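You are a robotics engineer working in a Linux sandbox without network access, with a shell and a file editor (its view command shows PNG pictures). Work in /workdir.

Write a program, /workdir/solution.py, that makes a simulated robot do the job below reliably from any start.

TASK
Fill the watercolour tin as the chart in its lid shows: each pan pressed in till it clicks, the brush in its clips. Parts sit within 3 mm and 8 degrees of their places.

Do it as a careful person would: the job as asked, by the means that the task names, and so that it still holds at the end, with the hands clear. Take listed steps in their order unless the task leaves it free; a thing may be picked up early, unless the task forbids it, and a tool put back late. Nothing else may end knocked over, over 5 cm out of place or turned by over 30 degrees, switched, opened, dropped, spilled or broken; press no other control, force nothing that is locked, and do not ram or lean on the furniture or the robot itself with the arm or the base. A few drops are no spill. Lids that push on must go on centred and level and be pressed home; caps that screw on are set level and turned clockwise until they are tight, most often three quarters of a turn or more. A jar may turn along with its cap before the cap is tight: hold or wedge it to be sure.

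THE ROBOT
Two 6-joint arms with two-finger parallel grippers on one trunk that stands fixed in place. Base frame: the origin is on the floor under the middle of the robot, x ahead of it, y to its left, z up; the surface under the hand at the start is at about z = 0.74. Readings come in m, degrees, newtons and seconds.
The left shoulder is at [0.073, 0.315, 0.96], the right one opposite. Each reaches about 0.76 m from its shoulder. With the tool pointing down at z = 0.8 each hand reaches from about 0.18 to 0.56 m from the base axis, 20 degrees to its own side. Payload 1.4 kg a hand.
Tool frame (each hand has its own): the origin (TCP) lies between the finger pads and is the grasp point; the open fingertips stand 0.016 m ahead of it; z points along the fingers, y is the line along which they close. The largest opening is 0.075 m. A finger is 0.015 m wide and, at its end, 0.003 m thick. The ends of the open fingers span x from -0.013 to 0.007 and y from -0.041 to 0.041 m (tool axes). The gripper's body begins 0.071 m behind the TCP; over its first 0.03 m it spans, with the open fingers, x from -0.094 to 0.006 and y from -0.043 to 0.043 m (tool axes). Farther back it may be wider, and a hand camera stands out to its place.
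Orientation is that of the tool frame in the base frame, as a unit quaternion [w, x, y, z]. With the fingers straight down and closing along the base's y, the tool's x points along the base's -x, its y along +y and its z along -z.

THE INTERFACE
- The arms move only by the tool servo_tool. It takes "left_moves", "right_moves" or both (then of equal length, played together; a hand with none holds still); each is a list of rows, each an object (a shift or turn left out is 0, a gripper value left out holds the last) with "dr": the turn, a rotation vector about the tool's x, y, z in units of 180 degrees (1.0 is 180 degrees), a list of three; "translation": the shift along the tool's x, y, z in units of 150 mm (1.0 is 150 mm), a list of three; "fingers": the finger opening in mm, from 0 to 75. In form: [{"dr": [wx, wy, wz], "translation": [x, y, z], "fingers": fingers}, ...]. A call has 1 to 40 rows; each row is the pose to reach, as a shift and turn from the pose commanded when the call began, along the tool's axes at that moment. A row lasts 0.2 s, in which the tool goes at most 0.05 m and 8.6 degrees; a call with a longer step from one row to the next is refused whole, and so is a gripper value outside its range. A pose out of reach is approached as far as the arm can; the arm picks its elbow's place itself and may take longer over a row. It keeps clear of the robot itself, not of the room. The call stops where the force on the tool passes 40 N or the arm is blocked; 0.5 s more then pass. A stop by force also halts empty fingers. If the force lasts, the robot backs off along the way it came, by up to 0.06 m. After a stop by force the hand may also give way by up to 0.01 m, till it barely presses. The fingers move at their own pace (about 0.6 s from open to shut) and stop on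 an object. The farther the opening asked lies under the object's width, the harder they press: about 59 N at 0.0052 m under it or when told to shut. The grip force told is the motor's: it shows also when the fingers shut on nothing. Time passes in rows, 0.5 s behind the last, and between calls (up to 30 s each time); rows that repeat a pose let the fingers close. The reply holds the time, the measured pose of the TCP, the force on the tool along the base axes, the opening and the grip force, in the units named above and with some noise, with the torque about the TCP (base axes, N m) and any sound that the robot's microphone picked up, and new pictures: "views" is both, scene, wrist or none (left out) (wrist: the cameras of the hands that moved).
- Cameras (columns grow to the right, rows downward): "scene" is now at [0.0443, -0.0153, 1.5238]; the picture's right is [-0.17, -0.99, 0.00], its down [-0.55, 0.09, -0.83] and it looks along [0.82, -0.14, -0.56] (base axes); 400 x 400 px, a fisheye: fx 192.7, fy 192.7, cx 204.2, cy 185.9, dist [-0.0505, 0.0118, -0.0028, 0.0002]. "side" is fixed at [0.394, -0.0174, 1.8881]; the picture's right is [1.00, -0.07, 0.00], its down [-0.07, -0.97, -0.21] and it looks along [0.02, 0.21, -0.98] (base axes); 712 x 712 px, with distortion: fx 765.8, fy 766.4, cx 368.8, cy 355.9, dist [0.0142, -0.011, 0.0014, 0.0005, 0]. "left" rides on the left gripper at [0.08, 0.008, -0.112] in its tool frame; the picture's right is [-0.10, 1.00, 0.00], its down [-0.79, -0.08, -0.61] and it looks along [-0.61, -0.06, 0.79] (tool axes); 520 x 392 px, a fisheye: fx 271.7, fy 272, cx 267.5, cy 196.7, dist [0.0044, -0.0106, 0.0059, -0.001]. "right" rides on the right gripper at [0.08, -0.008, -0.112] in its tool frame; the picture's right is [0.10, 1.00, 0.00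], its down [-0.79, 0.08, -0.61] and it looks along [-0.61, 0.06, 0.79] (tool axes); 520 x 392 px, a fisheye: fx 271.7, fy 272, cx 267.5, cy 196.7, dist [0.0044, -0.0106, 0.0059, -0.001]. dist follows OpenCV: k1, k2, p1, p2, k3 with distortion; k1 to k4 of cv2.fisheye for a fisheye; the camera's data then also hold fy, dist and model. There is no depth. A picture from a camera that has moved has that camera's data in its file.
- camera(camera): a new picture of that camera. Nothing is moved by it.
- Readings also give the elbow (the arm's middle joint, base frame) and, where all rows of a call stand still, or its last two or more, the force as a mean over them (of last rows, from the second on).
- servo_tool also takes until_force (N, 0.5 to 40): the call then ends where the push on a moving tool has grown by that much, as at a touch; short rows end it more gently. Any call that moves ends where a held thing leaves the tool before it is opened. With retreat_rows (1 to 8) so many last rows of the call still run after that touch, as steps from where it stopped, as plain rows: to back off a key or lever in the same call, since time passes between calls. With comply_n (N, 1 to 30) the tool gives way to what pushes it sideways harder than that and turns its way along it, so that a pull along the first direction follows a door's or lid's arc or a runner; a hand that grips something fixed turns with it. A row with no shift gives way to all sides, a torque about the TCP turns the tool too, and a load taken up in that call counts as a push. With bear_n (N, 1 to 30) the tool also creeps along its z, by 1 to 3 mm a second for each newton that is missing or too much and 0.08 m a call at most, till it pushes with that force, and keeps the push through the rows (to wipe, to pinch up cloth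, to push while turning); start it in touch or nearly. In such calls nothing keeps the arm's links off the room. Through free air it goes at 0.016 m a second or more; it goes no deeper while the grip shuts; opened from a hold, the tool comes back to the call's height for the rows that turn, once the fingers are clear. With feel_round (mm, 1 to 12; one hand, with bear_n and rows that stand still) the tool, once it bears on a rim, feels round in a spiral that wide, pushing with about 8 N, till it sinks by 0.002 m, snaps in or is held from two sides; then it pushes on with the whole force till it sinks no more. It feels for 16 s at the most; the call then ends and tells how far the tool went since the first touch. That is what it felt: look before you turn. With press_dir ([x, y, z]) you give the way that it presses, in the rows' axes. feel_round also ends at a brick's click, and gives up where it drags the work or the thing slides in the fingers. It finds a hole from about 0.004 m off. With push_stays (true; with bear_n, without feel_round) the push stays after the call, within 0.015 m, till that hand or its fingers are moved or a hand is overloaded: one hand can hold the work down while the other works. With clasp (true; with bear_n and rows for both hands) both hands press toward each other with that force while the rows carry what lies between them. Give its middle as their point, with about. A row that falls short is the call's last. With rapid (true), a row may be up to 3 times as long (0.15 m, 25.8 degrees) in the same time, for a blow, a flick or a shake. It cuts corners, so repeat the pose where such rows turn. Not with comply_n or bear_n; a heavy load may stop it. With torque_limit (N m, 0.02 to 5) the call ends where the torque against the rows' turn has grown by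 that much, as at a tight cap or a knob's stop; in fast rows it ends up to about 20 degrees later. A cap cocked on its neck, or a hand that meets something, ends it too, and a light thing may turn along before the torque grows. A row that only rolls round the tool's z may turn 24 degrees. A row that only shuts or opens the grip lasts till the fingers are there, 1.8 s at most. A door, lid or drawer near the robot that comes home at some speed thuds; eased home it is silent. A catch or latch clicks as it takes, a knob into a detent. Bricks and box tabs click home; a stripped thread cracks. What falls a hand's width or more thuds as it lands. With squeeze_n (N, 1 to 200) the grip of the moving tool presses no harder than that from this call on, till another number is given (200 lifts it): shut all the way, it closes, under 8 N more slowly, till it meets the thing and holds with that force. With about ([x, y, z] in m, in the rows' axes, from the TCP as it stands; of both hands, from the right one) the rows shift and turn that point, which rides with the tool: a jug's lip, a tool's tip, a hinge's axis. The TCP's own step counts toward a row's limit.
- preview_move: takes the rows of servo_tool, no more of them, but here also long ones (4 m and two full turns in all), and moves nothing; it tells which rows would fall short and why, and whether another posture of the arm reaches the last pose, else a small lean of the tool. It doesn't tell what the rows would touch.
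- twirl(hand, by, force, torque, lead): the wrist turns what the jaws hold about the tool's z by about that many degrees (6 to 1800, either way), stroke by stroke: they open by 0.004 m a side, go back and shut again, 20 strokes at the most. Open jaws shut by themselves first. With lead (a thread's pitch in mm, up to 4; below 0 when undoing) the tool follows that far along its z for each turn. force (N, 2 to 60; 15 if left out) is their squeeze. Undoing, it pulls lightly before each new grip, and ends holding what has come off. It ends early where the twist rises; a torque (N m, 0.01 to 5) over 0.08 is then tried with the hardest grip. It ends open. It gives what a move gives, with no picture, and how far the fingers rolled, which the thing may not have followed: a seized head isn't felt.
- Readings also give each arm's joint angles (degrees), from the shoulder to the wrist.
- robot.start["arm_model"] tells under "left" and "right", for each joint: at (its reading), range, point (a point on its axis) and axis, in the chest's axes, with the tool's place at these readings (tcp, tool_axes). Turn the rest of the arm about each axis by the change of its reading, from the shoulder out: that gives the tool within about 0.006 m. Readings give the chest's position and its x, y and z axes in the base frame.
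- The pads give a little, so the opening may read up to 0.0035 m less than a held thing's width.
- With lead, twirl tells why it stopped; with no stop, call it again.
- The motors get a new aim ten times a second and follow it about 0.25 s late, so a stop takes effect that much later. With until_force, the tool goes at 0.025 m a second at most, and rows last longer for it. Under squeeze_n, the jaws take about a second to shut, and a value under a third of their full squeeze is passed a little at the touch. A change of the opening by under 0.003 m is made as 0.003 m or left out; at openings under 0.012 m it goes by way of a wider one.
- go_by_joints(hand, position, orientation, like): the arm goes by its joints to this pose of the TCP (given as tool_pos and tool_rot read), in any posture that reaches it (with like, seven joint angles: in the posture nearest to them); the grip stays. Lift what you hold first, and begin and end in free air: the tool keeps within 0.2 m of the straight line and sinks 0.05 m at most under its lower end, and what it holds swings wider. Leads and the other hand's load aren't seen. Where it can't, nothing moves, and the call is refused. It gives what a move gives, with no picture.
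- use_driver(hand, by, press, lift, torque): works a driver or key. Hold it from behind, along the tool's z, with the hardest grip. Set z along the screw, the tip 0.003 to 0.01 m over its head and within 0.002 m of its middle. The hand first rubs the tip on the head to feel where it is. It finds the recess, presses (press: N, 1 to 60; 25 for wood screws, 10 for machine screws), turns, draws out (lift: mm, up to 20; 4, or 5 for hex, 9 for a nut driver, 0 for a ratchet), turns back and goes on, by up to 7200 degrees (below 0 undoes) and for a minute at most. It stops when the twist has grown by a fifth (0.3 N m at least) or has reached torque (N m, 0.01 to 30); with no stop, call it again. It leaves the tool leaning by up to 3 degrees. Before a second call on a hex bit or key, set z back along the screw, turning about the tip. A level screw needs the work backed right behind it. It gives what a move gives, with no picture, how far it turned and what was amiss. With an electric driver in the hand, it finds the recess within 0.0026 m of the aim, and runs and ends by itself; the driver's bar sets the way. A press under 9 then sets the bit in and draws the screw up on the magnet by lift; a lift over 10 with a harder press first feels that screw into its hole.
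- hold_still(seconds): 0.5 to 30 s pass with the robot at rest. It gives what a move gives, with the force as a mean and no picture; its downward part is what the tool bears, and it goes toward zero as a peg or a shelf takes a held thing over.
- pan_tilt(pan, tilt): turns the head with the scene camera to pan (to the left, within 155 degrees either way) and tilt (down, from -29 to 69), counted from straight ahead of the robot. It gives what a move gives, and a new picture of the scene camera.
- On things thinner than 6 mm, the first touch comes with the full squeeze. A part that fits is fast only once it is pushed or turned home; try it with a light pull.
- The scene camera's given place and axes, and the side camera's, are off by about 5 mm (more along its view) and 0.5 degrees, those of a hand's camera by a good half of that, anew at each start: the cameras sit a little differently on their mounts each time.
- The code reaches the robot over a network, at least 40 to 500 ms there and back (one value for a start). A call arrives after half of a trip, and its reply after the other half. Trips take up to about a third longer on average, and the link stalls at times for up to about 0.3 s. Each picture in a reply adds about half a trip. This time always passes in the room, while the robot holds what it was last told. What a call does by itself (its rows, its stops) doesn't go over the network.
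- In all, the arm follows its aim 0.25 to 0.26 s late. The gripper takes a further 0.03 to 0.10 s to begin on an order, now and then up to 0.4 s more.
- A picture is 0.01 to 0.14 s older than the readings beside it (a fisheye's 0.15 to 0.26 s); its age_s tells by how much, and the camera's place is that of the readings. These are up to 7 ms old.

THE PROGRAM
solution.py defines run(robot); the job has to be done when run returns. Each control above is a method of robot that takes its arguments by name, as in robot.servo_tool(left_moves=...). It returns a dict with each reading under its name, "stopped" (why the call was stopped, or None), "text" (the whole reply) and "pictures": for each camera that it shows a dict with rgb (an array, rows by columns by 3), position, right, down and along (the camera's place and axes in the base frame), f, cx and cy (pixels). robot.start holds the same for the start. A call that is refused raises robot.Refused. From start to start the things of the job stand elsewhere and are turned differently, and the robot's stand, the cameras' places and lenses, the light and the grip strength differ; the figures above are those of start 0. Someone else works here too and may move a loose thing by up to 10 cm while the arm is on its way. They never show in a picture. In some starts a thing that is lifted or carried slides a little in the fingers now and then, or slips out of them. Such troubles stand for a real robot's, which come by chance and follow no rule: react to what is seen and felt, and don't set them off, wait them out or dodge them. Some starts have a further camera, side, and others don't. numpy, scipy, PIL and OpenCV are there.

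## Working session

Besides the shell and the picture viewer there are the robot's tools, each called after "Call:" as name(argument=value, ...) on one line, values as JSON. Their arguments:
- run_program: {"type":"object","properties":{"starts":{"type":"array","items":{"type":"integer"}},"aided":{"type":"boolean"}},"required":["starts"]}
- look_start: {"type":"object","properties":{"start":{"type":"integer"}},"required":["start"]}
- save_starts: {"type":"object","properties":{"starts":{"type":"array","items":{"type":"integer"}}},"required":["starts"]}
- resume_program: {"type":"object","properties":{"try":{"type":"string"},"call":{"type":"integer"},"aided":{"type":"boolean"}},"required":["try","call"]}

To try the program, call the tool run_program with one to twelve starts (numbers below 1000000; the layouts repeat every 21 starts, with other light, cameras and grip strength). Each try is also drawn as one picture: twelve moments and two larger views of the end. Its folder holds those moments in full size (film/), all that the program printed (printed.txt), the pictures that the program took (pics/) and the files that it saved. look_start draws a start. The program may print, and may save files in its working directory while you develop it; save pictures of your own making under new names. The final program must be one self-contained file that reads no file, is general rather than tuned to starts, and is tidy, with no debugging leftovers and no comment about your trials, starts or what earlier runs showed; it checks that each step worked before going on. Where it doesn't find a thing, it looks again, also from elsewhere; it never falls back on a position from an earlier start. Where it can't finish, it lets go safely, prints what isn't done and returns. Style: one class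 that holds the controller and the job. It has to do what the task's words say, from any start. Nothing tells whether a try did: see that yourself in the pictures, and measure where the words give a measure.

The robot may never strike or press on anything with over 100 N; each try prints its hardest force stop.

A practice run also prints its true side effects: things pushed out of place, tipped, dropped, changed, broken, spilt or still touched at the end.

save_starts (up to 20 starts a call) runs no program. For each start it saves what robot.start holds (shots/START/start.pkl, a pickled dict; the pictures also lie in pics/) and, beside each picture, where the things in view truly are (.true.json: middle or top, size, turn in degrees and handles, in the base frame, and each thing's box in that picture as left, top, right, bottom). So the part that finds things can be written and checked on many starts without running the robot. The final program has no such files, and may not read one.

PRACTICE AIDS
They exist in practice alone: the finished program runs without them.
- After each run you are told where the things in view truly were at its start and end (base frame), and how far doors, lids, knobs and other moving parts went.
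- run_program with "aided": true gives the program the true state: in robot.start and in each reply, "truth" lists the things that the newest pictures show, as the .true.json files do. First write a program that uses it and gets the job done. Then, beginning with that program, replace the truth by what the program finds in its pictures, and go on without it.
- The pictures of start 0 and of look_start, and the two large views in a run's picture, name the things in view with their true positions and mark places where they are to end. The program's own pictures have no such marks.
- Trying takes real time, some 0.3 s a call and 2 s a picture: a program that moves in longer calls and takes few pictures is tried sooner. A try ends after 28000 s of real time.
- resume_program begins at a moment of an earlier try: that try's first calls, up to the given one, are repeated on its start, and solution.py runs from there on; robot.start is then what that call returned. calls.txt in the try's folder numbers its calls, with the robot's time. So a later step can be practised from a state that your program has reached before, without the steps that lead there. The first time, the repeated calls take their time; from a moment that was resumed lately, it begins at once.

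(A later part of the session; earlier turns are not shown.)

```bash
cd /workdir/dev; cat p2.py
```

```text
from p1 import *


# ---------------------------------------------------------------- pictures

LINEAR = ((np.arange(256) / 255) ** 2.2).astype(np.float32)
CAMERA_MOUNT = {"left": twist((-0.4966, -0.5474, 1.6017, 0.0801, 0.0078, -0.1108)),
                "right": twist((-0.5338, -0.4838, 1.4155, 0.08, -0.0079, -0.1115))}


def make_view(picture, pose):
    """A fisheye picture with its lens, its pose and the mask of pixels that show the room."""
    rgb = np.asarray(picture["rgb"], np.uint8)
    view = SimpleNamespace(rgb=rgb, pose=pose, focal=np.array([picture["f"], picture["fy"]]),
                           centre=np.array([picture["cx"], picture["cy"]]), dist=picture["dist"],
                           free=np.zeros(rgb.shape[:2], np.uint8))
    view.free[2:-2, 2:-2] = 1
    rows, columns = np.indices(rgb.shape[:2])
    view.free[np.hypot(columns - view.centre[0], rows - view.centre[1]) > 1.02 * view.focal[0]] = 0
    return view


def lens(view, angle):
    square = angle ** 2
    return 1 + square * np.polyval(view.dist[3::-1], square)


def pixels(view, points):
    """Where points given in the camera's frame show."""
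    radius = np.hypot(points[..., 0], points[..., 1]) + 1e-12
    angle = np.minimum(np.arctan2(radius, points[..., 2]), 1.5)
    return points[..., :2] * (angle * lens(view, angle) / radius)[..., None] * view.focal + view.centre


def rays(view, uv):
    """The directions of pixels in the camera's frame."""
    m = (uv - view.centre) / view.focal
    radius = angle = norm(m) + 1e-12
    for _ in range(5):
        angle = radius / lens(view, angle)
    return np.concatenate([m * (np.sin(angle) / radius)[..., None], np.cos(angle)[..., None]], -1)


def project(view, points):
    """Where points given in the base frame show."""
    return pixels(view, (points - place(view.pose)) @ view.pose[:3, :3])


def sample(image, uv, method=cv2.INTER_LINEAR):
    """The image at pixels uv (any shape); zero outside it."""
    flat = uv.reshape(-1, 2).astype(np.float32)
    padded = np.resize(flat, (len(flat) // 512 + 1, 512, 2))
    values = cv2.remap(image, padded, None, method).reshape((-1,) + image.shape[2:])
    return values[:len(flat)].reshape(uv.shape[:-1] + image.shape[2:])


def in_sight(view, uv):
    return sample(view.free, uv, cv2.INTER_NEAREST) > 0


def cover(view, points, grow=0):
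    """Take the outline of points (camera frame) out of the view's free pixels."""
    hull = cv2.convexHull(np.round(pixels(view, points)).astype(np.int32))
    cv2.fillConvexPoly(view.free, hull, 0)
    cv2.polylines(view.free, [hull], True, 0, 1 + 2 * grow)


def cover_hand(view, mount, gap):
    """Mask the fingers and the gripper's body."""
    for side in (-1, 1):
        outline = [(x, side * (gap / 2 + y), z) for z, thick in ((0.016, 0.0025), (-0.01, 0.0075), (-0.058, 0.028))
                   for x in (z - 0.02, 0.0065) for y in (0, thick)]
        cover(view, apply(inverse(mount), outline[:8]), 2)
        cover(view, apply(inverse(mount), outline[4:]), 2)
    cover(view, apply(inverse(mount), grid((-0.094, 0.008), (-0.06, 0, 0.06), (-0.066, -0.1))), 4)


def hidden(eye, points, boxes):
    """Which points lie behind one of the boxes as seen from the eye."""
    behind = np.zeros(len(points), bool)
    for pose, half in boxes:
        start, ends = apply(inverse(pose), [eye])[0], apply(inverse(pose), points)
        times = (np.array([-half, half])[:, None] - start) / (ends - start + 1e-12)
        enter, leave = times.min(0).max(-1), times.max(0).min(-1)
        behind |= (enter < leave) & (enter < 0.995) & (leave > 0)
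    return behind


def find_edges(image, uv, normals, reach):
    """The offset along each normal to the steepest rise of the image, and the rise's contrast."""
    steps = np.arange(-reach - 1.5, reach + 1.6, 0.5)
    along = normals[:, ::-1] * (-1, 1)
    lines = uv[:, None, None] + normals[:, None, None] * steps[:, None, None] + along[:, None, None] * [[-1], [0], [1]]
    profile = sample(image, lines, cv2.INTER_CUBIC).mean(2)
    rise, steps = profile[:, 2:] - profile[:, :-2], steps[1:-1]
    row = np.arange(len(uv))
    k = (rise * np.exp(-0.5 * (steps / reach) ** 2))[:, 2:-2].argmax(1) + 2
    before, peak, after = rise[row, k - 1], rise[row, k], rise[row, k + 1]
    offset = np.clip(0.5 * (before - after) / np.minimum(before - 2 * peak + after, -1e-9), -1, 1)
    return steps[k] + 0.5 * offset, peak / (profile[row, k + 1] + 0.01)


def edge_normals(view, pose, edges):
    """Pixels of edge points (point, tangent, bright side), and normals towards the bright side."""
    uv, ahead, bright = pixels(view, apply(pose, edges[0] + 1e-4 * np.array([0 * edges[1], edges[1], edges[2]])))
    normals = unit((ahead - uv)[:, ::-1] * (-1, 1))
    return uv, normals * np.sign(((bright - uv) * normals).sum(-1))[:, None]


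def edge_points(segments):
    """Points, tangents and bright sides along segments (start, end, bright side, count)."""
    rows = [(np.add(a, np.subtract(b, a) * (i + 0.5) / n), unit(np.subtract(b, a)), side)
            for a, b, side, n in segments for i in range(n)]
    return np.array(rows, float).transpose(1, 0, 2)


def least_squares(residuals, steps, spread, offset=0.0, scale=1.0, rounds=3):
    """Robust Gauss-Newton about zero, with a prior of the given spread about -offset."""
    x = np.zeros(len(steps))
    for _ in range(rounds):
        r = residuals(x + np.vstack([np.zeros(len(x)), np.diag(steps)]))
        slopes = (r[1:] - r[0]) / np.reshape(steps, (-1, 1))
        weighted = slopes / (scale ** 2 + r[0] ** 2)
        stiffness = weighted @ slopes.T + np.diag(1 / np.square(spread))
        tries = x - np.outer([0.5, 1, 2, 4], np.linalg.solve(stiffness, weighted @ r[0] + (x + offset) / np.square(spread)))
        costs = np.log1p((residuals(tries) / scale) ** 2).sum(1) + norm((tries + offset) / spread) ** 2
        x = tries[costs.argmin()]
    return x, stiffness


# ---------------------------------------------------------------- the tin

FLOOR, WELL_Y, WELL_PITCH, CLIP_Y = 0.0054, 0.0085, 0.022, -0.03
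WELL_X = (np.arange(8) - 3.5) * WELL_PITCH
CARD = LID @ shift((0, 0, -0.0059))
SQUARES = CARD @ shift(grid(WELL_X, [0.056], [0]))
WELLS = shift(grid(WELL_X, [WELL_Y], [0.011]))
CLIPS = shift((0, CLIP_Y, 0.011))
PAN_ROW = (shift((0, WELL_Y, 0.011)), np.array([0.088, 0.016, 0.007]))


def tin_edges(eye):
    """The tin's borders between black and white that show from the eye (tin frame)."""
    tray, card = [], []
    for s in (-1, 1):
        z = FLOOR if s * eye[0] < 0.1 else 0.013
        tray.append(((s * 0.1001, -0.037, z), (s * 0.1001, 0.037, z), (-s, 0, 0), 18))
        z = FLOOR if s * eye[1] < 0.043 else 0.013
        tray.append(((-0.094, s * 0.043, z), (0.094, s * 0.043, z), (0, -s, 0), 32))
        if s * eye[0] < 0.1:
            tray.append(((s * 0.103, -0.037, 0.013), (s * 0.103, 0.037, 0.013), (s, 0, 0), 8))
        if s * eye[0] < 0.09:
            card.append(((s * 0.0979, 0.012, 0), (s * 0.0979, 0.08, 0), (-s, 0, 0), 10))
        for x in WELL_X:
            u = 0.056 + s * 0.0159
            card.append(((x + s * 0.0097, 0.043, 0), (x + s * 0.0097, 0.069, 0), (s, 0, 0), 4))
            card.append(((x - 0.007, u, 0), (x + 0.007, u, 0), (0, s, 0), 3))
    if eye[1] < 0.043:
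        tray.append(((-0.094, -0.0463, 0.013), (0.094, -0.0463, 0.013), (0, -1, 0), 16))
    card.append(((-0.09, 0.0077, 0), (0.09, 0.0077, 0), (0, 1, 0), 16))
    edges = edge_points(tray)
    if unit(eye - place(SQUARES[3])) @ CARD[:3, 2] > 0.2:
        chart = edge_points(card) @ CARD[:3, :3].T
        chart[0] += place(CARD)
        edges = np.concatenate([edges, chart], 1)
    lid = (CARD @ shift((0, 0.047, -0.002)), np.array([0.106, 0.05, 0.0015]))
    return edges[:, ~hidden(eye, edges[0], [PAN_ROW, lid])]


def track_tin(view, guess, reaches=(7, 5, 3, 2, 1.5)):
    """Fit the tin's edges. The fit is good if most of them match, and sure if those of an end do too."""
    image = cv2.GaussianBlur(LINEAR[view.rgb.min(2)], (0, 0), 0.7)
    start = pose = inverse(view.pose) @ guess
    for reach in reaches:
        edges = tin_edges(place(inverse(pose)))
        uv, normals = edge_normals(view, pose, edges)
        shown = in_sight(view, uv) & in_sight(view, uv + 3 * normals) & in_sight(view, uv - 3 * normals)
        if shown.sum() < 30:
            return SimpleNamespace(pose=guess, shown=0, count=0, good=False, sure=False)
        points, uv, normals = edges[0, shown], uv[shown], normals[shown]
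        offset, contrast = find_edges(image, uv, normals, reach)
        clear = contrast > 0.12

        def residuals(x):
            moved = pixels(view, apply(pose @ twist(x), points[clear])) - uv[clear]
            return (moved * normals[clear]).sum(-1) - offset[clear] + 0.1

        x, stiffness = least_squares(residuals, [1e-4] * 3 + [1e-5] * 3, [0.03] * 3 + [0.01] * 3,
                                     untwist(inverse(start) @ pose), reach / 4)
        good = np.abs(residuals(x)) < 0.7
        pose = pose @ twist(x)
    fit = SimpleNamespace(pose=view.pose @ pose, shown=len(points), count=good.sum(), stiffness=stiffness)
    ends = np.abs(points[:, 0]) > 0.1
    fit.good = fit.count > max(0.6 * fit.shown, 40)
    fit.sure = fit.good and good[ends[clear]].sum() > max(0.5 * ends.sum(), 5)
    return fit


# ---------------------------------------------------------------- the fingers

def finger_edges(gap):
    """The fingers' outline as their own camera sees it (tool frame)."""
    segments = []
    for s in (-1, 1):
        outer, inner = np.array([[(6.5, 2.9, 16), (6.5, 7.7, -11.2), (6.8, 19.5, -40)],
                                 [(-6.6, 0, 16), (-27.3, 0.5, -10), (-46.7, 2.1, -30)]]) * (1e-3, s * 1e-3, 1e-3)
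        tip = np.array([(0.0065, s * 0.0009, 0.016), (0.0065, s * 0.002, 0.016)])
        for line, side, count in ((outer, (0, s, 0), 8), (inner, (0, -s, 0), 6), (tip, (0, 0, 1), 3)):
            line = line + (0, s * gap / 2, 0)
            segments += [(a, b, side, count) for a, b in zip(line, line[1:])]
    return edge_points(segments)


def fit_mount(views, nominal):
    """Where the camera sits on the hand, from views of the fingers at different openings; and the share that fits."""
    images = [cv2.GaussianBlur(LINEAR[view.rgb].mean(2), (0, 0), 0.7) for view in views]
    start = pose = inverse(nominal)
    for reach in (7, 5, 3, 2, 1.5, 1.5):
        found = []
        for view, image in zip(views, images):
            edges = finger_edges(view.gap)
            uv, normals = edge_normals(view, pose, edges)
            offset, contrast = find_edges(image, uv, normals, reach)
            found.append((edges[0], uv + offset[:, None] * normals, normals, contrast > 0.2))
        points, uv, normals, clear = map(np.concatenate, zip(*found))

        def residuals(x):
            return ((pixels(views[0], apply(twist(x) @ pose, points)) - uv) * normals).sum(-1)[..., clear]

        x, _ = least_squares(residuals, [1e-4] * 3 + [1e-5] * 3, [0.005] * 3 + [0.002, 0.002, 0.003],
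                             untwist(pose @ inverse(start)), reach / 5)
        share = (np.abs(residuals(x)) < 0.4).sum() / len(points)
        pose = twist(x) @ pose
    return inverse(pose), share
```

```bash
cd /workdir/dev; cat p3.py
```

```text
from p2 import *


# ---------------------------------------------------------------- colours

# Each material: its colour beside the table's wood, and its spread in saturation, hue and brightness.
MATERIALS = {
    "yellow": ((267, 219, 52), (0.09, 0.02, 0.25)),
    "orange": ((265, 138, 58), (0.08, 0.02, 0.16)),
    "red": ((220, 68, 60), (0.1, 0.025, 0.25)),
    "purple": ((125, 76, 154), (0.065, 0.025, 0.3)),
    "blue": ((66, 87, 170), (0.1, 0.025, 0.3)),
    "green": ((60, 137, 70), (0.1, 0.035, 0.3)),
    "brown": ((153, 95, 62), (0.055, 0.014, 0.22)),
    "black": ((62, 57, 50), (0.06, 0.025, 0.3)),
    "pink": ((266, 163, 188), (0.035, 0.018, 0.22)),
    "turquoise": ((62, 160, 150), (0.09, 0.025, 0.33)),
    "white": ((185, 171, 150), (0.05, 0.014, 0.33)),
    "wood": ((199, 160, 108), (0.028, 0.013, 0.35)),
}
NAMES = list(MATERIALS)
BLACK, WHITE, WOOD = map(NAMES.index, ("black", "white", "wood"))
SHADES, SPREADS = (np.array(column, np.float32) for column in zip(*MATERIALS.values()))
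WORK_AREA = np.array([(0.26, -0.4), (0.66, 0.5)])


def tone(rgb):
    """Chroma (a complex number) and brightness of colours."""
    r, g, b = np.moveaxis(np.maximum(rgb, 0) + 8, -1, 0)
    return (r - g + 1j * (r + g - 2 * b) / 1.732) / (r + g + b), np.log(np.maximum(np.maximum(r, g), b))


def unlikeness(rgb):
    """How unlike each material colours are, as a negative log likelihood."""
    (chroma, level), (own_chroma, own_level) = tone(rgb[..., None, :]), tone(SHADES)
    off = (chroma - own_chroma) * (np.abs(own_chroma) / own_chroma)
    level = level - own_level
    level[..., BLACK] = np.maximum(level[..., BLACK], 0)
    square = (off.real / SPREADS[:, 0]) ** 2 + (off.imag / SPREADS[:, 1]) ** 2 + (level / SPREADS[:, 2]) ** 2
    return 5 * np.log1p(square / 7) + np.log(SPREADS.prod(1) / SPREADS[WOOD].prod())


def classify(view):
    """Add to the view the gain that gives the wood its usual colour, and each pixel's odds for each material."""
    points = grid(*np.linspace(*WORK_AREA, 50).T, [TABLE])
    uv = project(view, points)
    seen = in_sight(view, uv)
    near = np.argsort(norm(points[seen] - place(view.pose)))[:1200]
    colours = sample(view.rgb, uv[seen][near]).astype(np.float32)
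    warm = colours[colours[:, 0] > 1.45 * colours[:, 2] + 10]
    view.gain = SHADES[WOOD] / np.median(warm, 0) if len(warm) > 20 else np.ones(3, np.float32)
    likely = np.exp(-unlikeness(cv2.GaussianBlur(view.rgb * view.gain, (0, 0), 0.7)))
    view.odds = (255 * likely / (likely.sum(-1, keepdims=True) + 1e-4)).astype(np.uint8)


def evidence(view, materials):
    """A map from -1 to 1 of whether a pixel shows one of the materials; 0 where the view is masked."""
    return (view.odds[..., materials].sum(-1, dtype=np.float32) / 127.5 - 1) * view.free


def far_edge(view):
    """How far ahead the table's wood ends."""
    ahead = np.arange(0.45, 0.75, 0.003)
    wood = sample(evidence(view, [WOOD]), project(view, grid(ahead, np.arange(-0.4, 0.45, 0.01), [TABLE])))
    wood = wood.reshape(len(ahead), -1).mean(1)
    return ahead[np.argmin(np.convolve(wood, [1, 1, 1, 0, -1, -1, -1], "valid")) + 3]


def paint_costs(view, poses):
    """How much worse than the best one each paint explains the patch at each pose, lit like the white beside it."""
    spots = grid((-0.004, 0, 0.004), (-0.003, 0, 0.003), [0])
    uv = project(view, apply(poses[:, None] @ shift([(0, 0, 0), (0, -0.0235, 0)]), spots))
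    patch, white = np.median(sample(view.rgb, uv), 2).swapaxes(0, 1) * view.gain
    costs = unlikeness(patch * (225 / white.mean(1, keepdims=True).clip(110, 280)))[:, :WHITE]
    return np.minimum(costs - costs.min(1, keepdims=True), 8) * in_sight(view, uv).all((1, 2))[:, None]


def search_tin(view, count=4):
    """The poses on the table at which a tin would best explain the colours in the view, best first."""
    border = lambda x, y, z: np.vstack([grid(np.linspace(-x, x, 9), (-y, y), [z]),
                                        grid((-x, x), np.linspace(-y, y, 5)[1:-1], [z])])
    outside = border(0.113, 0.056, 0.006)
    parts = [grid(np.linspace(-0.092, 0.092, 8), (-0.035, -0.018, 0.034), [FLOOR]),
             grid(WELL_X, [WELL_Y], [FLOOR]), border(0.1015, 0.0445, 0.012), outside[outside[:, 1] < 0.05],
             apply(CARD, grid(np.linspace(-0.09, 0.09, 7), (0.015, 0.033, 0.08), [0])), place(SQUARES)]
    solid, paint = list(range(WOOD)), list(range(WHITE))
    maps = {side: [evidence(view, m) for m in materials] for side, materials in (
        (True, ([WHITE], solid, solid, [WOOD], [WHITE], paint)),
        (False, ([WHITE, BLACK], solid, solid, [WOOD], [BLACK], [BLACK])))}

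    def score(places, blur):
        poses = shift(places * (1, 1, 0) + TABLE * UP) @ spin(2, places[:, 2])
        card = poses @ CARD
        facing = (unit(place(view.pose) - place(card)) * card[:, :3, 2]).sum(1)
        sums = np.zeros((len(parts), len(places)))
        for side, images in maps.items():
            these = (facing > 0) == side
            seen = (inverse(view.pose) @ poses[these]).astype(np.float32)
            for row, points, image in zip(sums, parts, images):
                row[these] = sample(cv2.GaussianBlur(image, (0, 0), blur), pixels(view, apply(seen, points))).sum(1)
        return poses, sums[:4].sum(0) + sums[4:].sum(0) * np.minimum(2 * np.abs(facing), 1)

    per_metre = view.focal[0] / (place(view.pose)[2] - TABLE)
    places = grid(np.arange(0.28, 0.63, 0.016), np.arange(-0.28, 0.29, 0.016), np.arange(0, 360, 12) * DEG)
    total, best = score(places, 0.005 * per_metre)[1], []
    for _ in range(count):
        at = places[total.argmax()]
        total[(norm(places[:, :2] - at[:2]) < 0.05) & (np.cos(places[:, 2] - at[2]) > 0.7)] = -np.inf
        for size in (0.005, 0.0025, 0.0012):
            around = at + grid(*[range(-3, 4)] * 3) * (size, size, 10 * size)
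            poses, near = score(around, 0.5 * size * per_metre)
            at = around[near.argmax()]
        best.append((near.max(), poses[near.argmax()]))
    return [pose for _, pose in sorted(best, key=lambda item: -item[0])]


# ---------------------------------------------------------------- the pans

PAN = np.array([0.0095, 0.015, 0.006])
BOARD = 0.008
CORNERS = grid((-1, 1), (-1, 1), (-1, 1))
FACES = np.array([[0, 1, 3, 2], [4, 6, 7, 5], [0, 4, 5, 1], [2, 3, 7, 6], [0, 2, 6, 4], [1, 5, 7, 3]])
PAN_BODY = CORNERS * (0.0094, 0.0149, 0.005) - (0, 0, 0.001) - 0.0004 * CORNERS * (CORNERS[:, 2:] < 0) * (1, 1, 0)
PAN_PAINT = CORNERS * (0.0083, 0.0141, 0.001) + (0, 0, 0.005)
LEANS = np.array([(0, 0), (0, 20), (25, 0), (47, 0), (22, 16), (22, -16), (90, 0), (90, 18), (90, -18), (180, 0),
                  (0, 90)]) * DEG
ATTITUDES = (spin(2, np.arange(0, 360, 15) * DEG) @ (spin(0, LEANS[:, 1]) @ spin(1, LEANS[:, 0]))[:, None])


def face_cover(corners, directions, blur):
    """How much each face of a box (corners in the camera's frame) covers each direction."""
    faces = corners[..., FACES, :]
    outward = np.cross(faces[..., 1, :] - faces[..., 0, :], faces[..., 2, :] - faces[..., 0, :])
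    facing = (outward * faces[..., 0, :]).sum(-1) < 0
    borders = unit(np.cross(np.roll(faces[facing], -1, -2), faces[facing])) * (0.85 / blur)
    inside = np.tanh(borders.astype(np.float32) @ directions.T.astype(np.float32))
    covered = np.zeros(facing.shape + (len(directions),), np.float32)
    covered[facing] = np.maximum(inside[:, :2] + inside[:, 2:], 0).prod(1) / 4
    return covered


def pan_layers(poses, directions, blur):
    """How much the body's six faces, the paint's sides and the paint's top cover each direction."""
    body, paint = (face_cover(apply(poses, box), directions, blur) for box in (PAN_BODY, PAN_PAINT))
    body[:, 5] = np.maximum(body[:, 5] - paint.sum(1), 0)
    paint *= (np.maximum(1 - body.sum(1), 0) / np.maximum(paint.sum(1), 1e-3)).clip(0, 1)[:, None]
    return np.concatenate([body, paint[:, :4].sum(1, keepdims=True), paint[:, 5:]], 1)


def pan_patch(view, poses, image):
    """The pixels in and around pans (camera frame): directions, colours, and sectors for the background."""
    outline = pixels(view, apply(poses, CORNERS * PAN)).reshape(-1, 2)
    mask = np.zeros_like(view.free)
    hull = cv2.convexHull(np.round(outline).astype(np.int32))
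    cv2.fillConvexPoly(mask, hull, 1)
    cv2.polylines(mask, [hull], True, 1, 7)
    rows, columns = np.nonzero(mask & view.free)
    uv = np.stack([columns, rows], 1)
    bearing = np.arctan2(*(uv - outline.mean(0)).T) * 6 / np.pi
    sectors = np.maximum(1 - np.abs((bearing - np.arange(12)[:, None] + 6) % 12 - 6), 0)
    return rays(view, uv), image[rows, columns] * view.gain, sectors.astype(np.float32)


def draw_pan(patch, poses, blur):
    """Draw a pan at each pose, each face in the colour that fits best. Gives misfits, colours and areas."""
    directions, seen, sectors = patch
    layers = pan_layers(poses, directions, blur)
    layers = np.concatenate([layers, sectors * np.maximum(1 - layers.sum(1, keepdims=True), 0)], 1)
    colours = np.linalg.solve(layers @ layers.swapaxes(1, 2) + 0.01 * np.eye(20, dtype=np.float32), layers @ seen)
    return (layers.swapaxes(1, 2) @ colours - seen).reshape(len(poses), -1), colours, layers.sum(-1)


def fit_pan(view, guess, spread, blurs=(1.6, 0.6)):
    """The pose near the guess at which a drawn pan matches the picture; spread is along the pan's own axes."""
    start = pose = inverse(view.pose) @ guess
    for blur in blurs:
        patch = pan_patch(view, pose, cv2.GaussianBlur(view.rgb, (0, 0), blur))
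        if len(patch[0]) < 80:
            break
        x, _ = least_squares(lambda x: draw_pan(patch, pose @ twist(x), np.hypot(blur, 0.75) / view.focal[0])[0],
                             [2e-3] * 3 + [1e-4] * 3, spread, untwist(inverse(start) @ pose), 40.0)
        pose = pose @ twist(x)
    return view.pose @ pose


def judge_pans(view, poses):
    """Sightings of a pan at each pose: how badly it fits, how much of it shows and what its colour is."""
    seen = inverse(view.pose) @ poses
    patch = pan_patch(view, seen, cv2.GaussianBlur(view.rgb, (0, 0), 0.6))
    misfits, colours, areas = draw_pan(patch, seen, 0.95 / view.focal[0])
    plain = np.sum((patch[1] - patch[1].mean(0)) ** 2) + 1 if len(patch[1]) else 1
    sightings = []
    for pose, local, misfit, colour, area in zip(poses, seen, misfits, colours, areas + 1e-6):
        outline = cv2.convexHull(pixels(view, apply(local, CORNERS * PAN)).astype(np.float32))
        paint = area[6:8] @ colour[6:8] / area[6:8].sum()
        as_paint, as_other = unlikeness(paint), unlikeness(colour)
        if as_paint.argmin() in (BLACK, WHITE):
            rimmed = colour[5].sum() > 1.4 * paint.sum() and (pose[2, 2] > 0.5 or paint.max() < 55)
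            as_paint[BLACK] = as_paint.min() + (0 if rimmed else 4)
        stray = np.clip(as_other[:6, [BLACK, WHITE]].min(1) - as_other[:6, :WHITE].min(1), 0, 4) @ area[:6]
        bare = np.clip(as_paint[:WHITE].min() - as_paint.min(), 0, 4)
        _, axis, angle = resting(pose)
        unusual = (angle > DEG) + (axis == 1) + 2 * (pose[2, 2] < -0.5)
        misfit = np.sum(misfit ** 2) / plain * (1 + (stray + bare * area[6:8].sum()) / area[:8].sum())
        sightings.append(SimpleNamespace(
            view=view, pose=pose, misfit=misfit, cost=np.log(misfit + 0.003) + 0.17 * unusual, paint=area[6:8].sum(),
            shown=area[:8].sum() / cv2.contourArea(outline) / 0.9,
            wood=(as_other[8:, WOOD] < as_other[8:].min(1) + 1.5) @ area[8:] / area[8:].sum(),
            colour=np.minimum(as_paint[:WHITE] - as_paint[:WHITE].min(), 8)
            * np.clip(area[7] / 150 - 0.3, 0, 1) * (1 - bare / 4)))
    return sightings


def resting(pose):
    """The pose turned so that the axis nearest to the vertical is vertical; that axis, and the angle turned."""
    axis = np.abs(pose[2, :3]).argmax()
    up = pose[:3, axis] * np.sign(pose[2, axis])
    angle = np.arccos(min(up[2], 1))
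    turn = Rotation.from_rotvec(unit(np.cross(up, UP)) * angle).as_matrix()
    return frame(turn @ pose[:3, :3], place(pose)), axis, angle


def refit_pan(view, pose, turn=0.2):
    """Fit a pan from a pose; one that lies flat stays so."""
    _, axis, angle = resting(pose)
    return fit_pan(view, pose, np.r_[np.where((np.arange(3) == axis) | (angle > DEG), turn, 1e-5), [0.004] * 3])


def best_pan(view, guesses):
    """The best sighting from any of the guesses."""
    fits = [fit_pan(view, guess, [0.2] * 3 + [0.004] * 3) for guess in guesses]
    best = min(judge_pans(view, np.array(fits)), key=lambda sighting: sighting.misfit).pose
    starts = [resting(best)[0]] + [resting(fit)[0] for fit in fits if abs(fit[2, 0]) > 0.9][:1]
    starts += [start @ spin(1, np.pi) for start in starts if abs(start[2, 0]) > 0.9][-1:]
    fits = [refit_pan(view, start) for start in starts + [best]]
    fits = [fit for fit in fits if not DEG < resting(fit)[2] < 12 * DEG]
    return min(judge_pans(view, np.array(fits)), key=lambda sighting: sighting.cost)


def is_pan(sighting):
    return sighting.shown > 0.6 and sighting.wood > 0.65 and sighting.misfit < 0.08 + min(sighting.paint / 1200, 0.13)


def turn_between(a, b):
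    """The angle between two attitudes of a pan, which looks the same turned end for end."""
    return norm(untwist(inverse(a) @ b @ spin(2, [0, np.pi]))[:, :3]).min()


def fuse(sightings):
    """The attitude that suits the latest sightings best, at the point nearest to all their lines of sight."""
    sightings = sightings[-4:]
    attitudes = []
    for sighting in sorted(sightings, key=lambda s: norm(place(s.pose) - place(s.view.pose)) / s.shown ** 2):
        if all(turn_between(sighting.pose, other) > 9 * DEG for other in attitudes):
            attitudes.append(sighting.pose)
    options = [[s if turn_between(s.pose, attitude) < 9 * DEG else
                judge_pans(s.view, refit_pan(s.view, frame(attitude[:3, :3], place(s.pose)), 0.02)[None])[0]
                for s in sightings] for attitude in attitudes]
    best = np.argmin([sum(s.cost for s in option) for option in options])
    weights, points = [], [place(s.pose) for s in options[best]]
    for s, point in zip(sightings, points):
        line = point - place(s.view.pose)
        weights.append(np.linalg.inv(np.eye(3) * (0.008 * norm(line)) ** 2 + np.outer(line, line) * 0.022 ** 2))
    point = np.linalg.solve(sum(weights), sum(w @ p for w, p in zip(weights, points)))
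    return frame(attitudes[best][:3, :3], point), options[best]


def guess_pans(view, point, paint_map, white_map):
    """For each way of lying, the pose near a point that covers most paint and white; the best few, with scores."""
    seen = inverse(view.pose) @ shift(point)
    step = 0.0016 * view.focal[0] / norm(place(seen))
    centre = pixels(view, place(seen))
    uv, moves = centre + step * grid(range(-12, 13), range(-12, 13)), step * grid(range(-5, 6), range(-5, 6))
    layers = pan_layers((seen @ ATTITUDES).reshape(-1, 4, 4), rays(view, uv), 0.4 * step / view.focal[0])
    scores = sum(part.sum(1) @ sample(image, uv + moves[:, None]).T
                 for part, image in ((layers[:, 6:], paint_map), (layers[:, :6], white_map))).reshape(len(LEANS), -1)
    guesses = []
    for lean in np.argsort(-scores.max(1)):
        yaw, move = divmod(scores[lean].argmax(), len(moves))
        guesses.append((scores[lean].max(), shift(on_level(view, centre + moves[move], point[2])) @ ATTITUDES[lean, yaw]))
    return guesses


def on_level(view, uv, height):
    """The points at a height that show at pixels uv."""
    direction = rays(view, uv) @ view.pose[:3, :3].T
    return place(view.pose) + direction * ((height - place(view.pose)[2]) / np.minimum(direction[..., 2:], -1e-3))


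def find_pans(view, wanted):
    """The pans that the view shows at the places for which wanted(points) holds."""
    white_map = np.maximum(evidence(view, [WHITE]), -0.6)
    seeds = []
    for k in range(WHITE + 1):
        blob = cv2.GaussianBlur(view.odds[..., k] * view.free / np.float32(255), (0, 0), 4)
        rows, columns = np.nonzero((blob > 0.35) & (blob >= cv2.dilate(blob, np.ones((15, 15)))))
        points = on_level(view, np.stack([columns, rows], 1), TABLE + 0.015)
        near = wanted(points) & (norm(points - place(view.pose)) < 0.36)
        seeds += [(k, point) for point in points[near]]
    found = []
    for k, point in seeds:
        if any(norm(point - place(pan.pose)) < 0.014 for pan in found):
            continue
        guesses = guess_pans(view, point - 0.005 * UP, evidence(view, [k] if k < WHITE else list(range(WHITE))), white_map)
        if guesses[0][0] < 45 or any(norm(place(guesses[0][1]) - place(pan.pose)) < 0.008 for pan in found):
            continue
        pan = best_pan(view, [pose for _, pose in guesses[:3]])
        if is_pan(pan):
            found.append(pan)
    return found


# ---------------------------------------------------------------- the brush

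BRUSH = np.array([0.066, 0.0045, 0.0045])
FERRULE = 0.036


def track_brush(view, guess, spread):
    """Fit the red handle's outline. Gives the pose (x to the tip), and the numbers of side points and ends that fit."""
    image = cv2.GaussianBlur(view.rgb @ (view.gain * np.float32([1, -1.35, 0])) + 100, (0, 0), 0.7)
    start = pose = inverse(view.pose) @ guess
    along = np.linspace(-0.062, FERRULE - 0.003, 25)
    radius = np.interp(along, (-0.066, -0.048), (0.0028, 0.0042))
    for reach in (8, 5, 3, 2, 1.5):
        eye = place(inverse(pose))
        near = unit(eye * (0, 1, 1))
        side, x = np.cross((1, 0, 0), near), np.eye(3)[0]
        edges = [(a * x + s * r * side, x, -s * side) for a, r in zip(along, radius) for s in (-1, 1)]
        for s in (-0.001, 0, 0.001):
            edges += [(-0.066 * x + np.sign(eye[0] + 0.066) * 0.0027 * near + s * side, side, x),
                      (FERRULE * x + 0.004 * near + s * side, side, -x)]
        edges = np.array(edges).transpose(1, 0, 2)
        uv, normals = edge_normals(view, pose, edges)
        offset, contrast = find_edges(image, uv, normals, reach)
        clear = in_sight(view, uv + 2 * normals) & in_sight(view, uv - 2 * normals) & (contrast > 0.04)

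        def residuals(step):
            moved = pixels(view, apply(pose @ twist(step), edges[0])) - uv
            return ((moved * normals).sum(-1) - offset) * clear

        step, _ = least_squares(residuals, [1e-4] * 3 + [1e-5] * 3, spread, untwist(inverse(start) @ pose), reach / 2)
        good = clear & (np.abs(residuals(step)) < 1.2)
        pose = pose @ twist(step)
    return SimpleNamespace(pose=view.pose @ pose, sides=good[:50].sum(), ends=int(good[50::2].any()) + int(good[51::2].any()))


def find_brush(view, wanted):
    """The brush, if the view shows all its handle at a place for which wanted(points) holds."""
    red = evidence(view, [NAMES.index("red")])
    rows, columns = np.nonzero(red[::3, ::3] > 0)
    seeds = on_level(view, 3 * np.stack([columns, rows], 1), TABLE + 0.015)
    seeds = seeds[wanted(seeds) & (norm(seeds - place(view.pose)) < 0.36)]
    if not len(seeds):
        return None
    poses = (shift(seeds)[:, None] @ spin(2, np.arange(0, 360, 4) * DEG)).reshape(-1, 4, 4)
    seen = (inverse(view.pose) @ poses).astype(np.float32)
    parts = ((grid(np.linspace(-0.06, 0.032, 12), (-0.002, 0.002), [0]), red),
             (grid(np.linspace(-0.055, 0.03, 5), (-0.009, 0.009), [0]), -red),
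             (grid((-0.074, 0.043), [0, 0], [0]), -red), (grid((0.042, 0.048), [0], [0]), evidence(view, [WHITE])),
             (grid((0.056, 0.059), [0], [0]), evidence(view, [NAMES.index("brown")])))
    scores = sum(sample(image, pixels(view, apply(seen, points))).sum(1) for points, image in parts)
    fit = track_brush(view, poses[scores.argmax()], (1e-5, 1e-5, 0.1, 0.01, 0.01, 0.01))
    return fit if scores.max() > 22 and fit.sides > 40 and fit.ends == 2 else None
```

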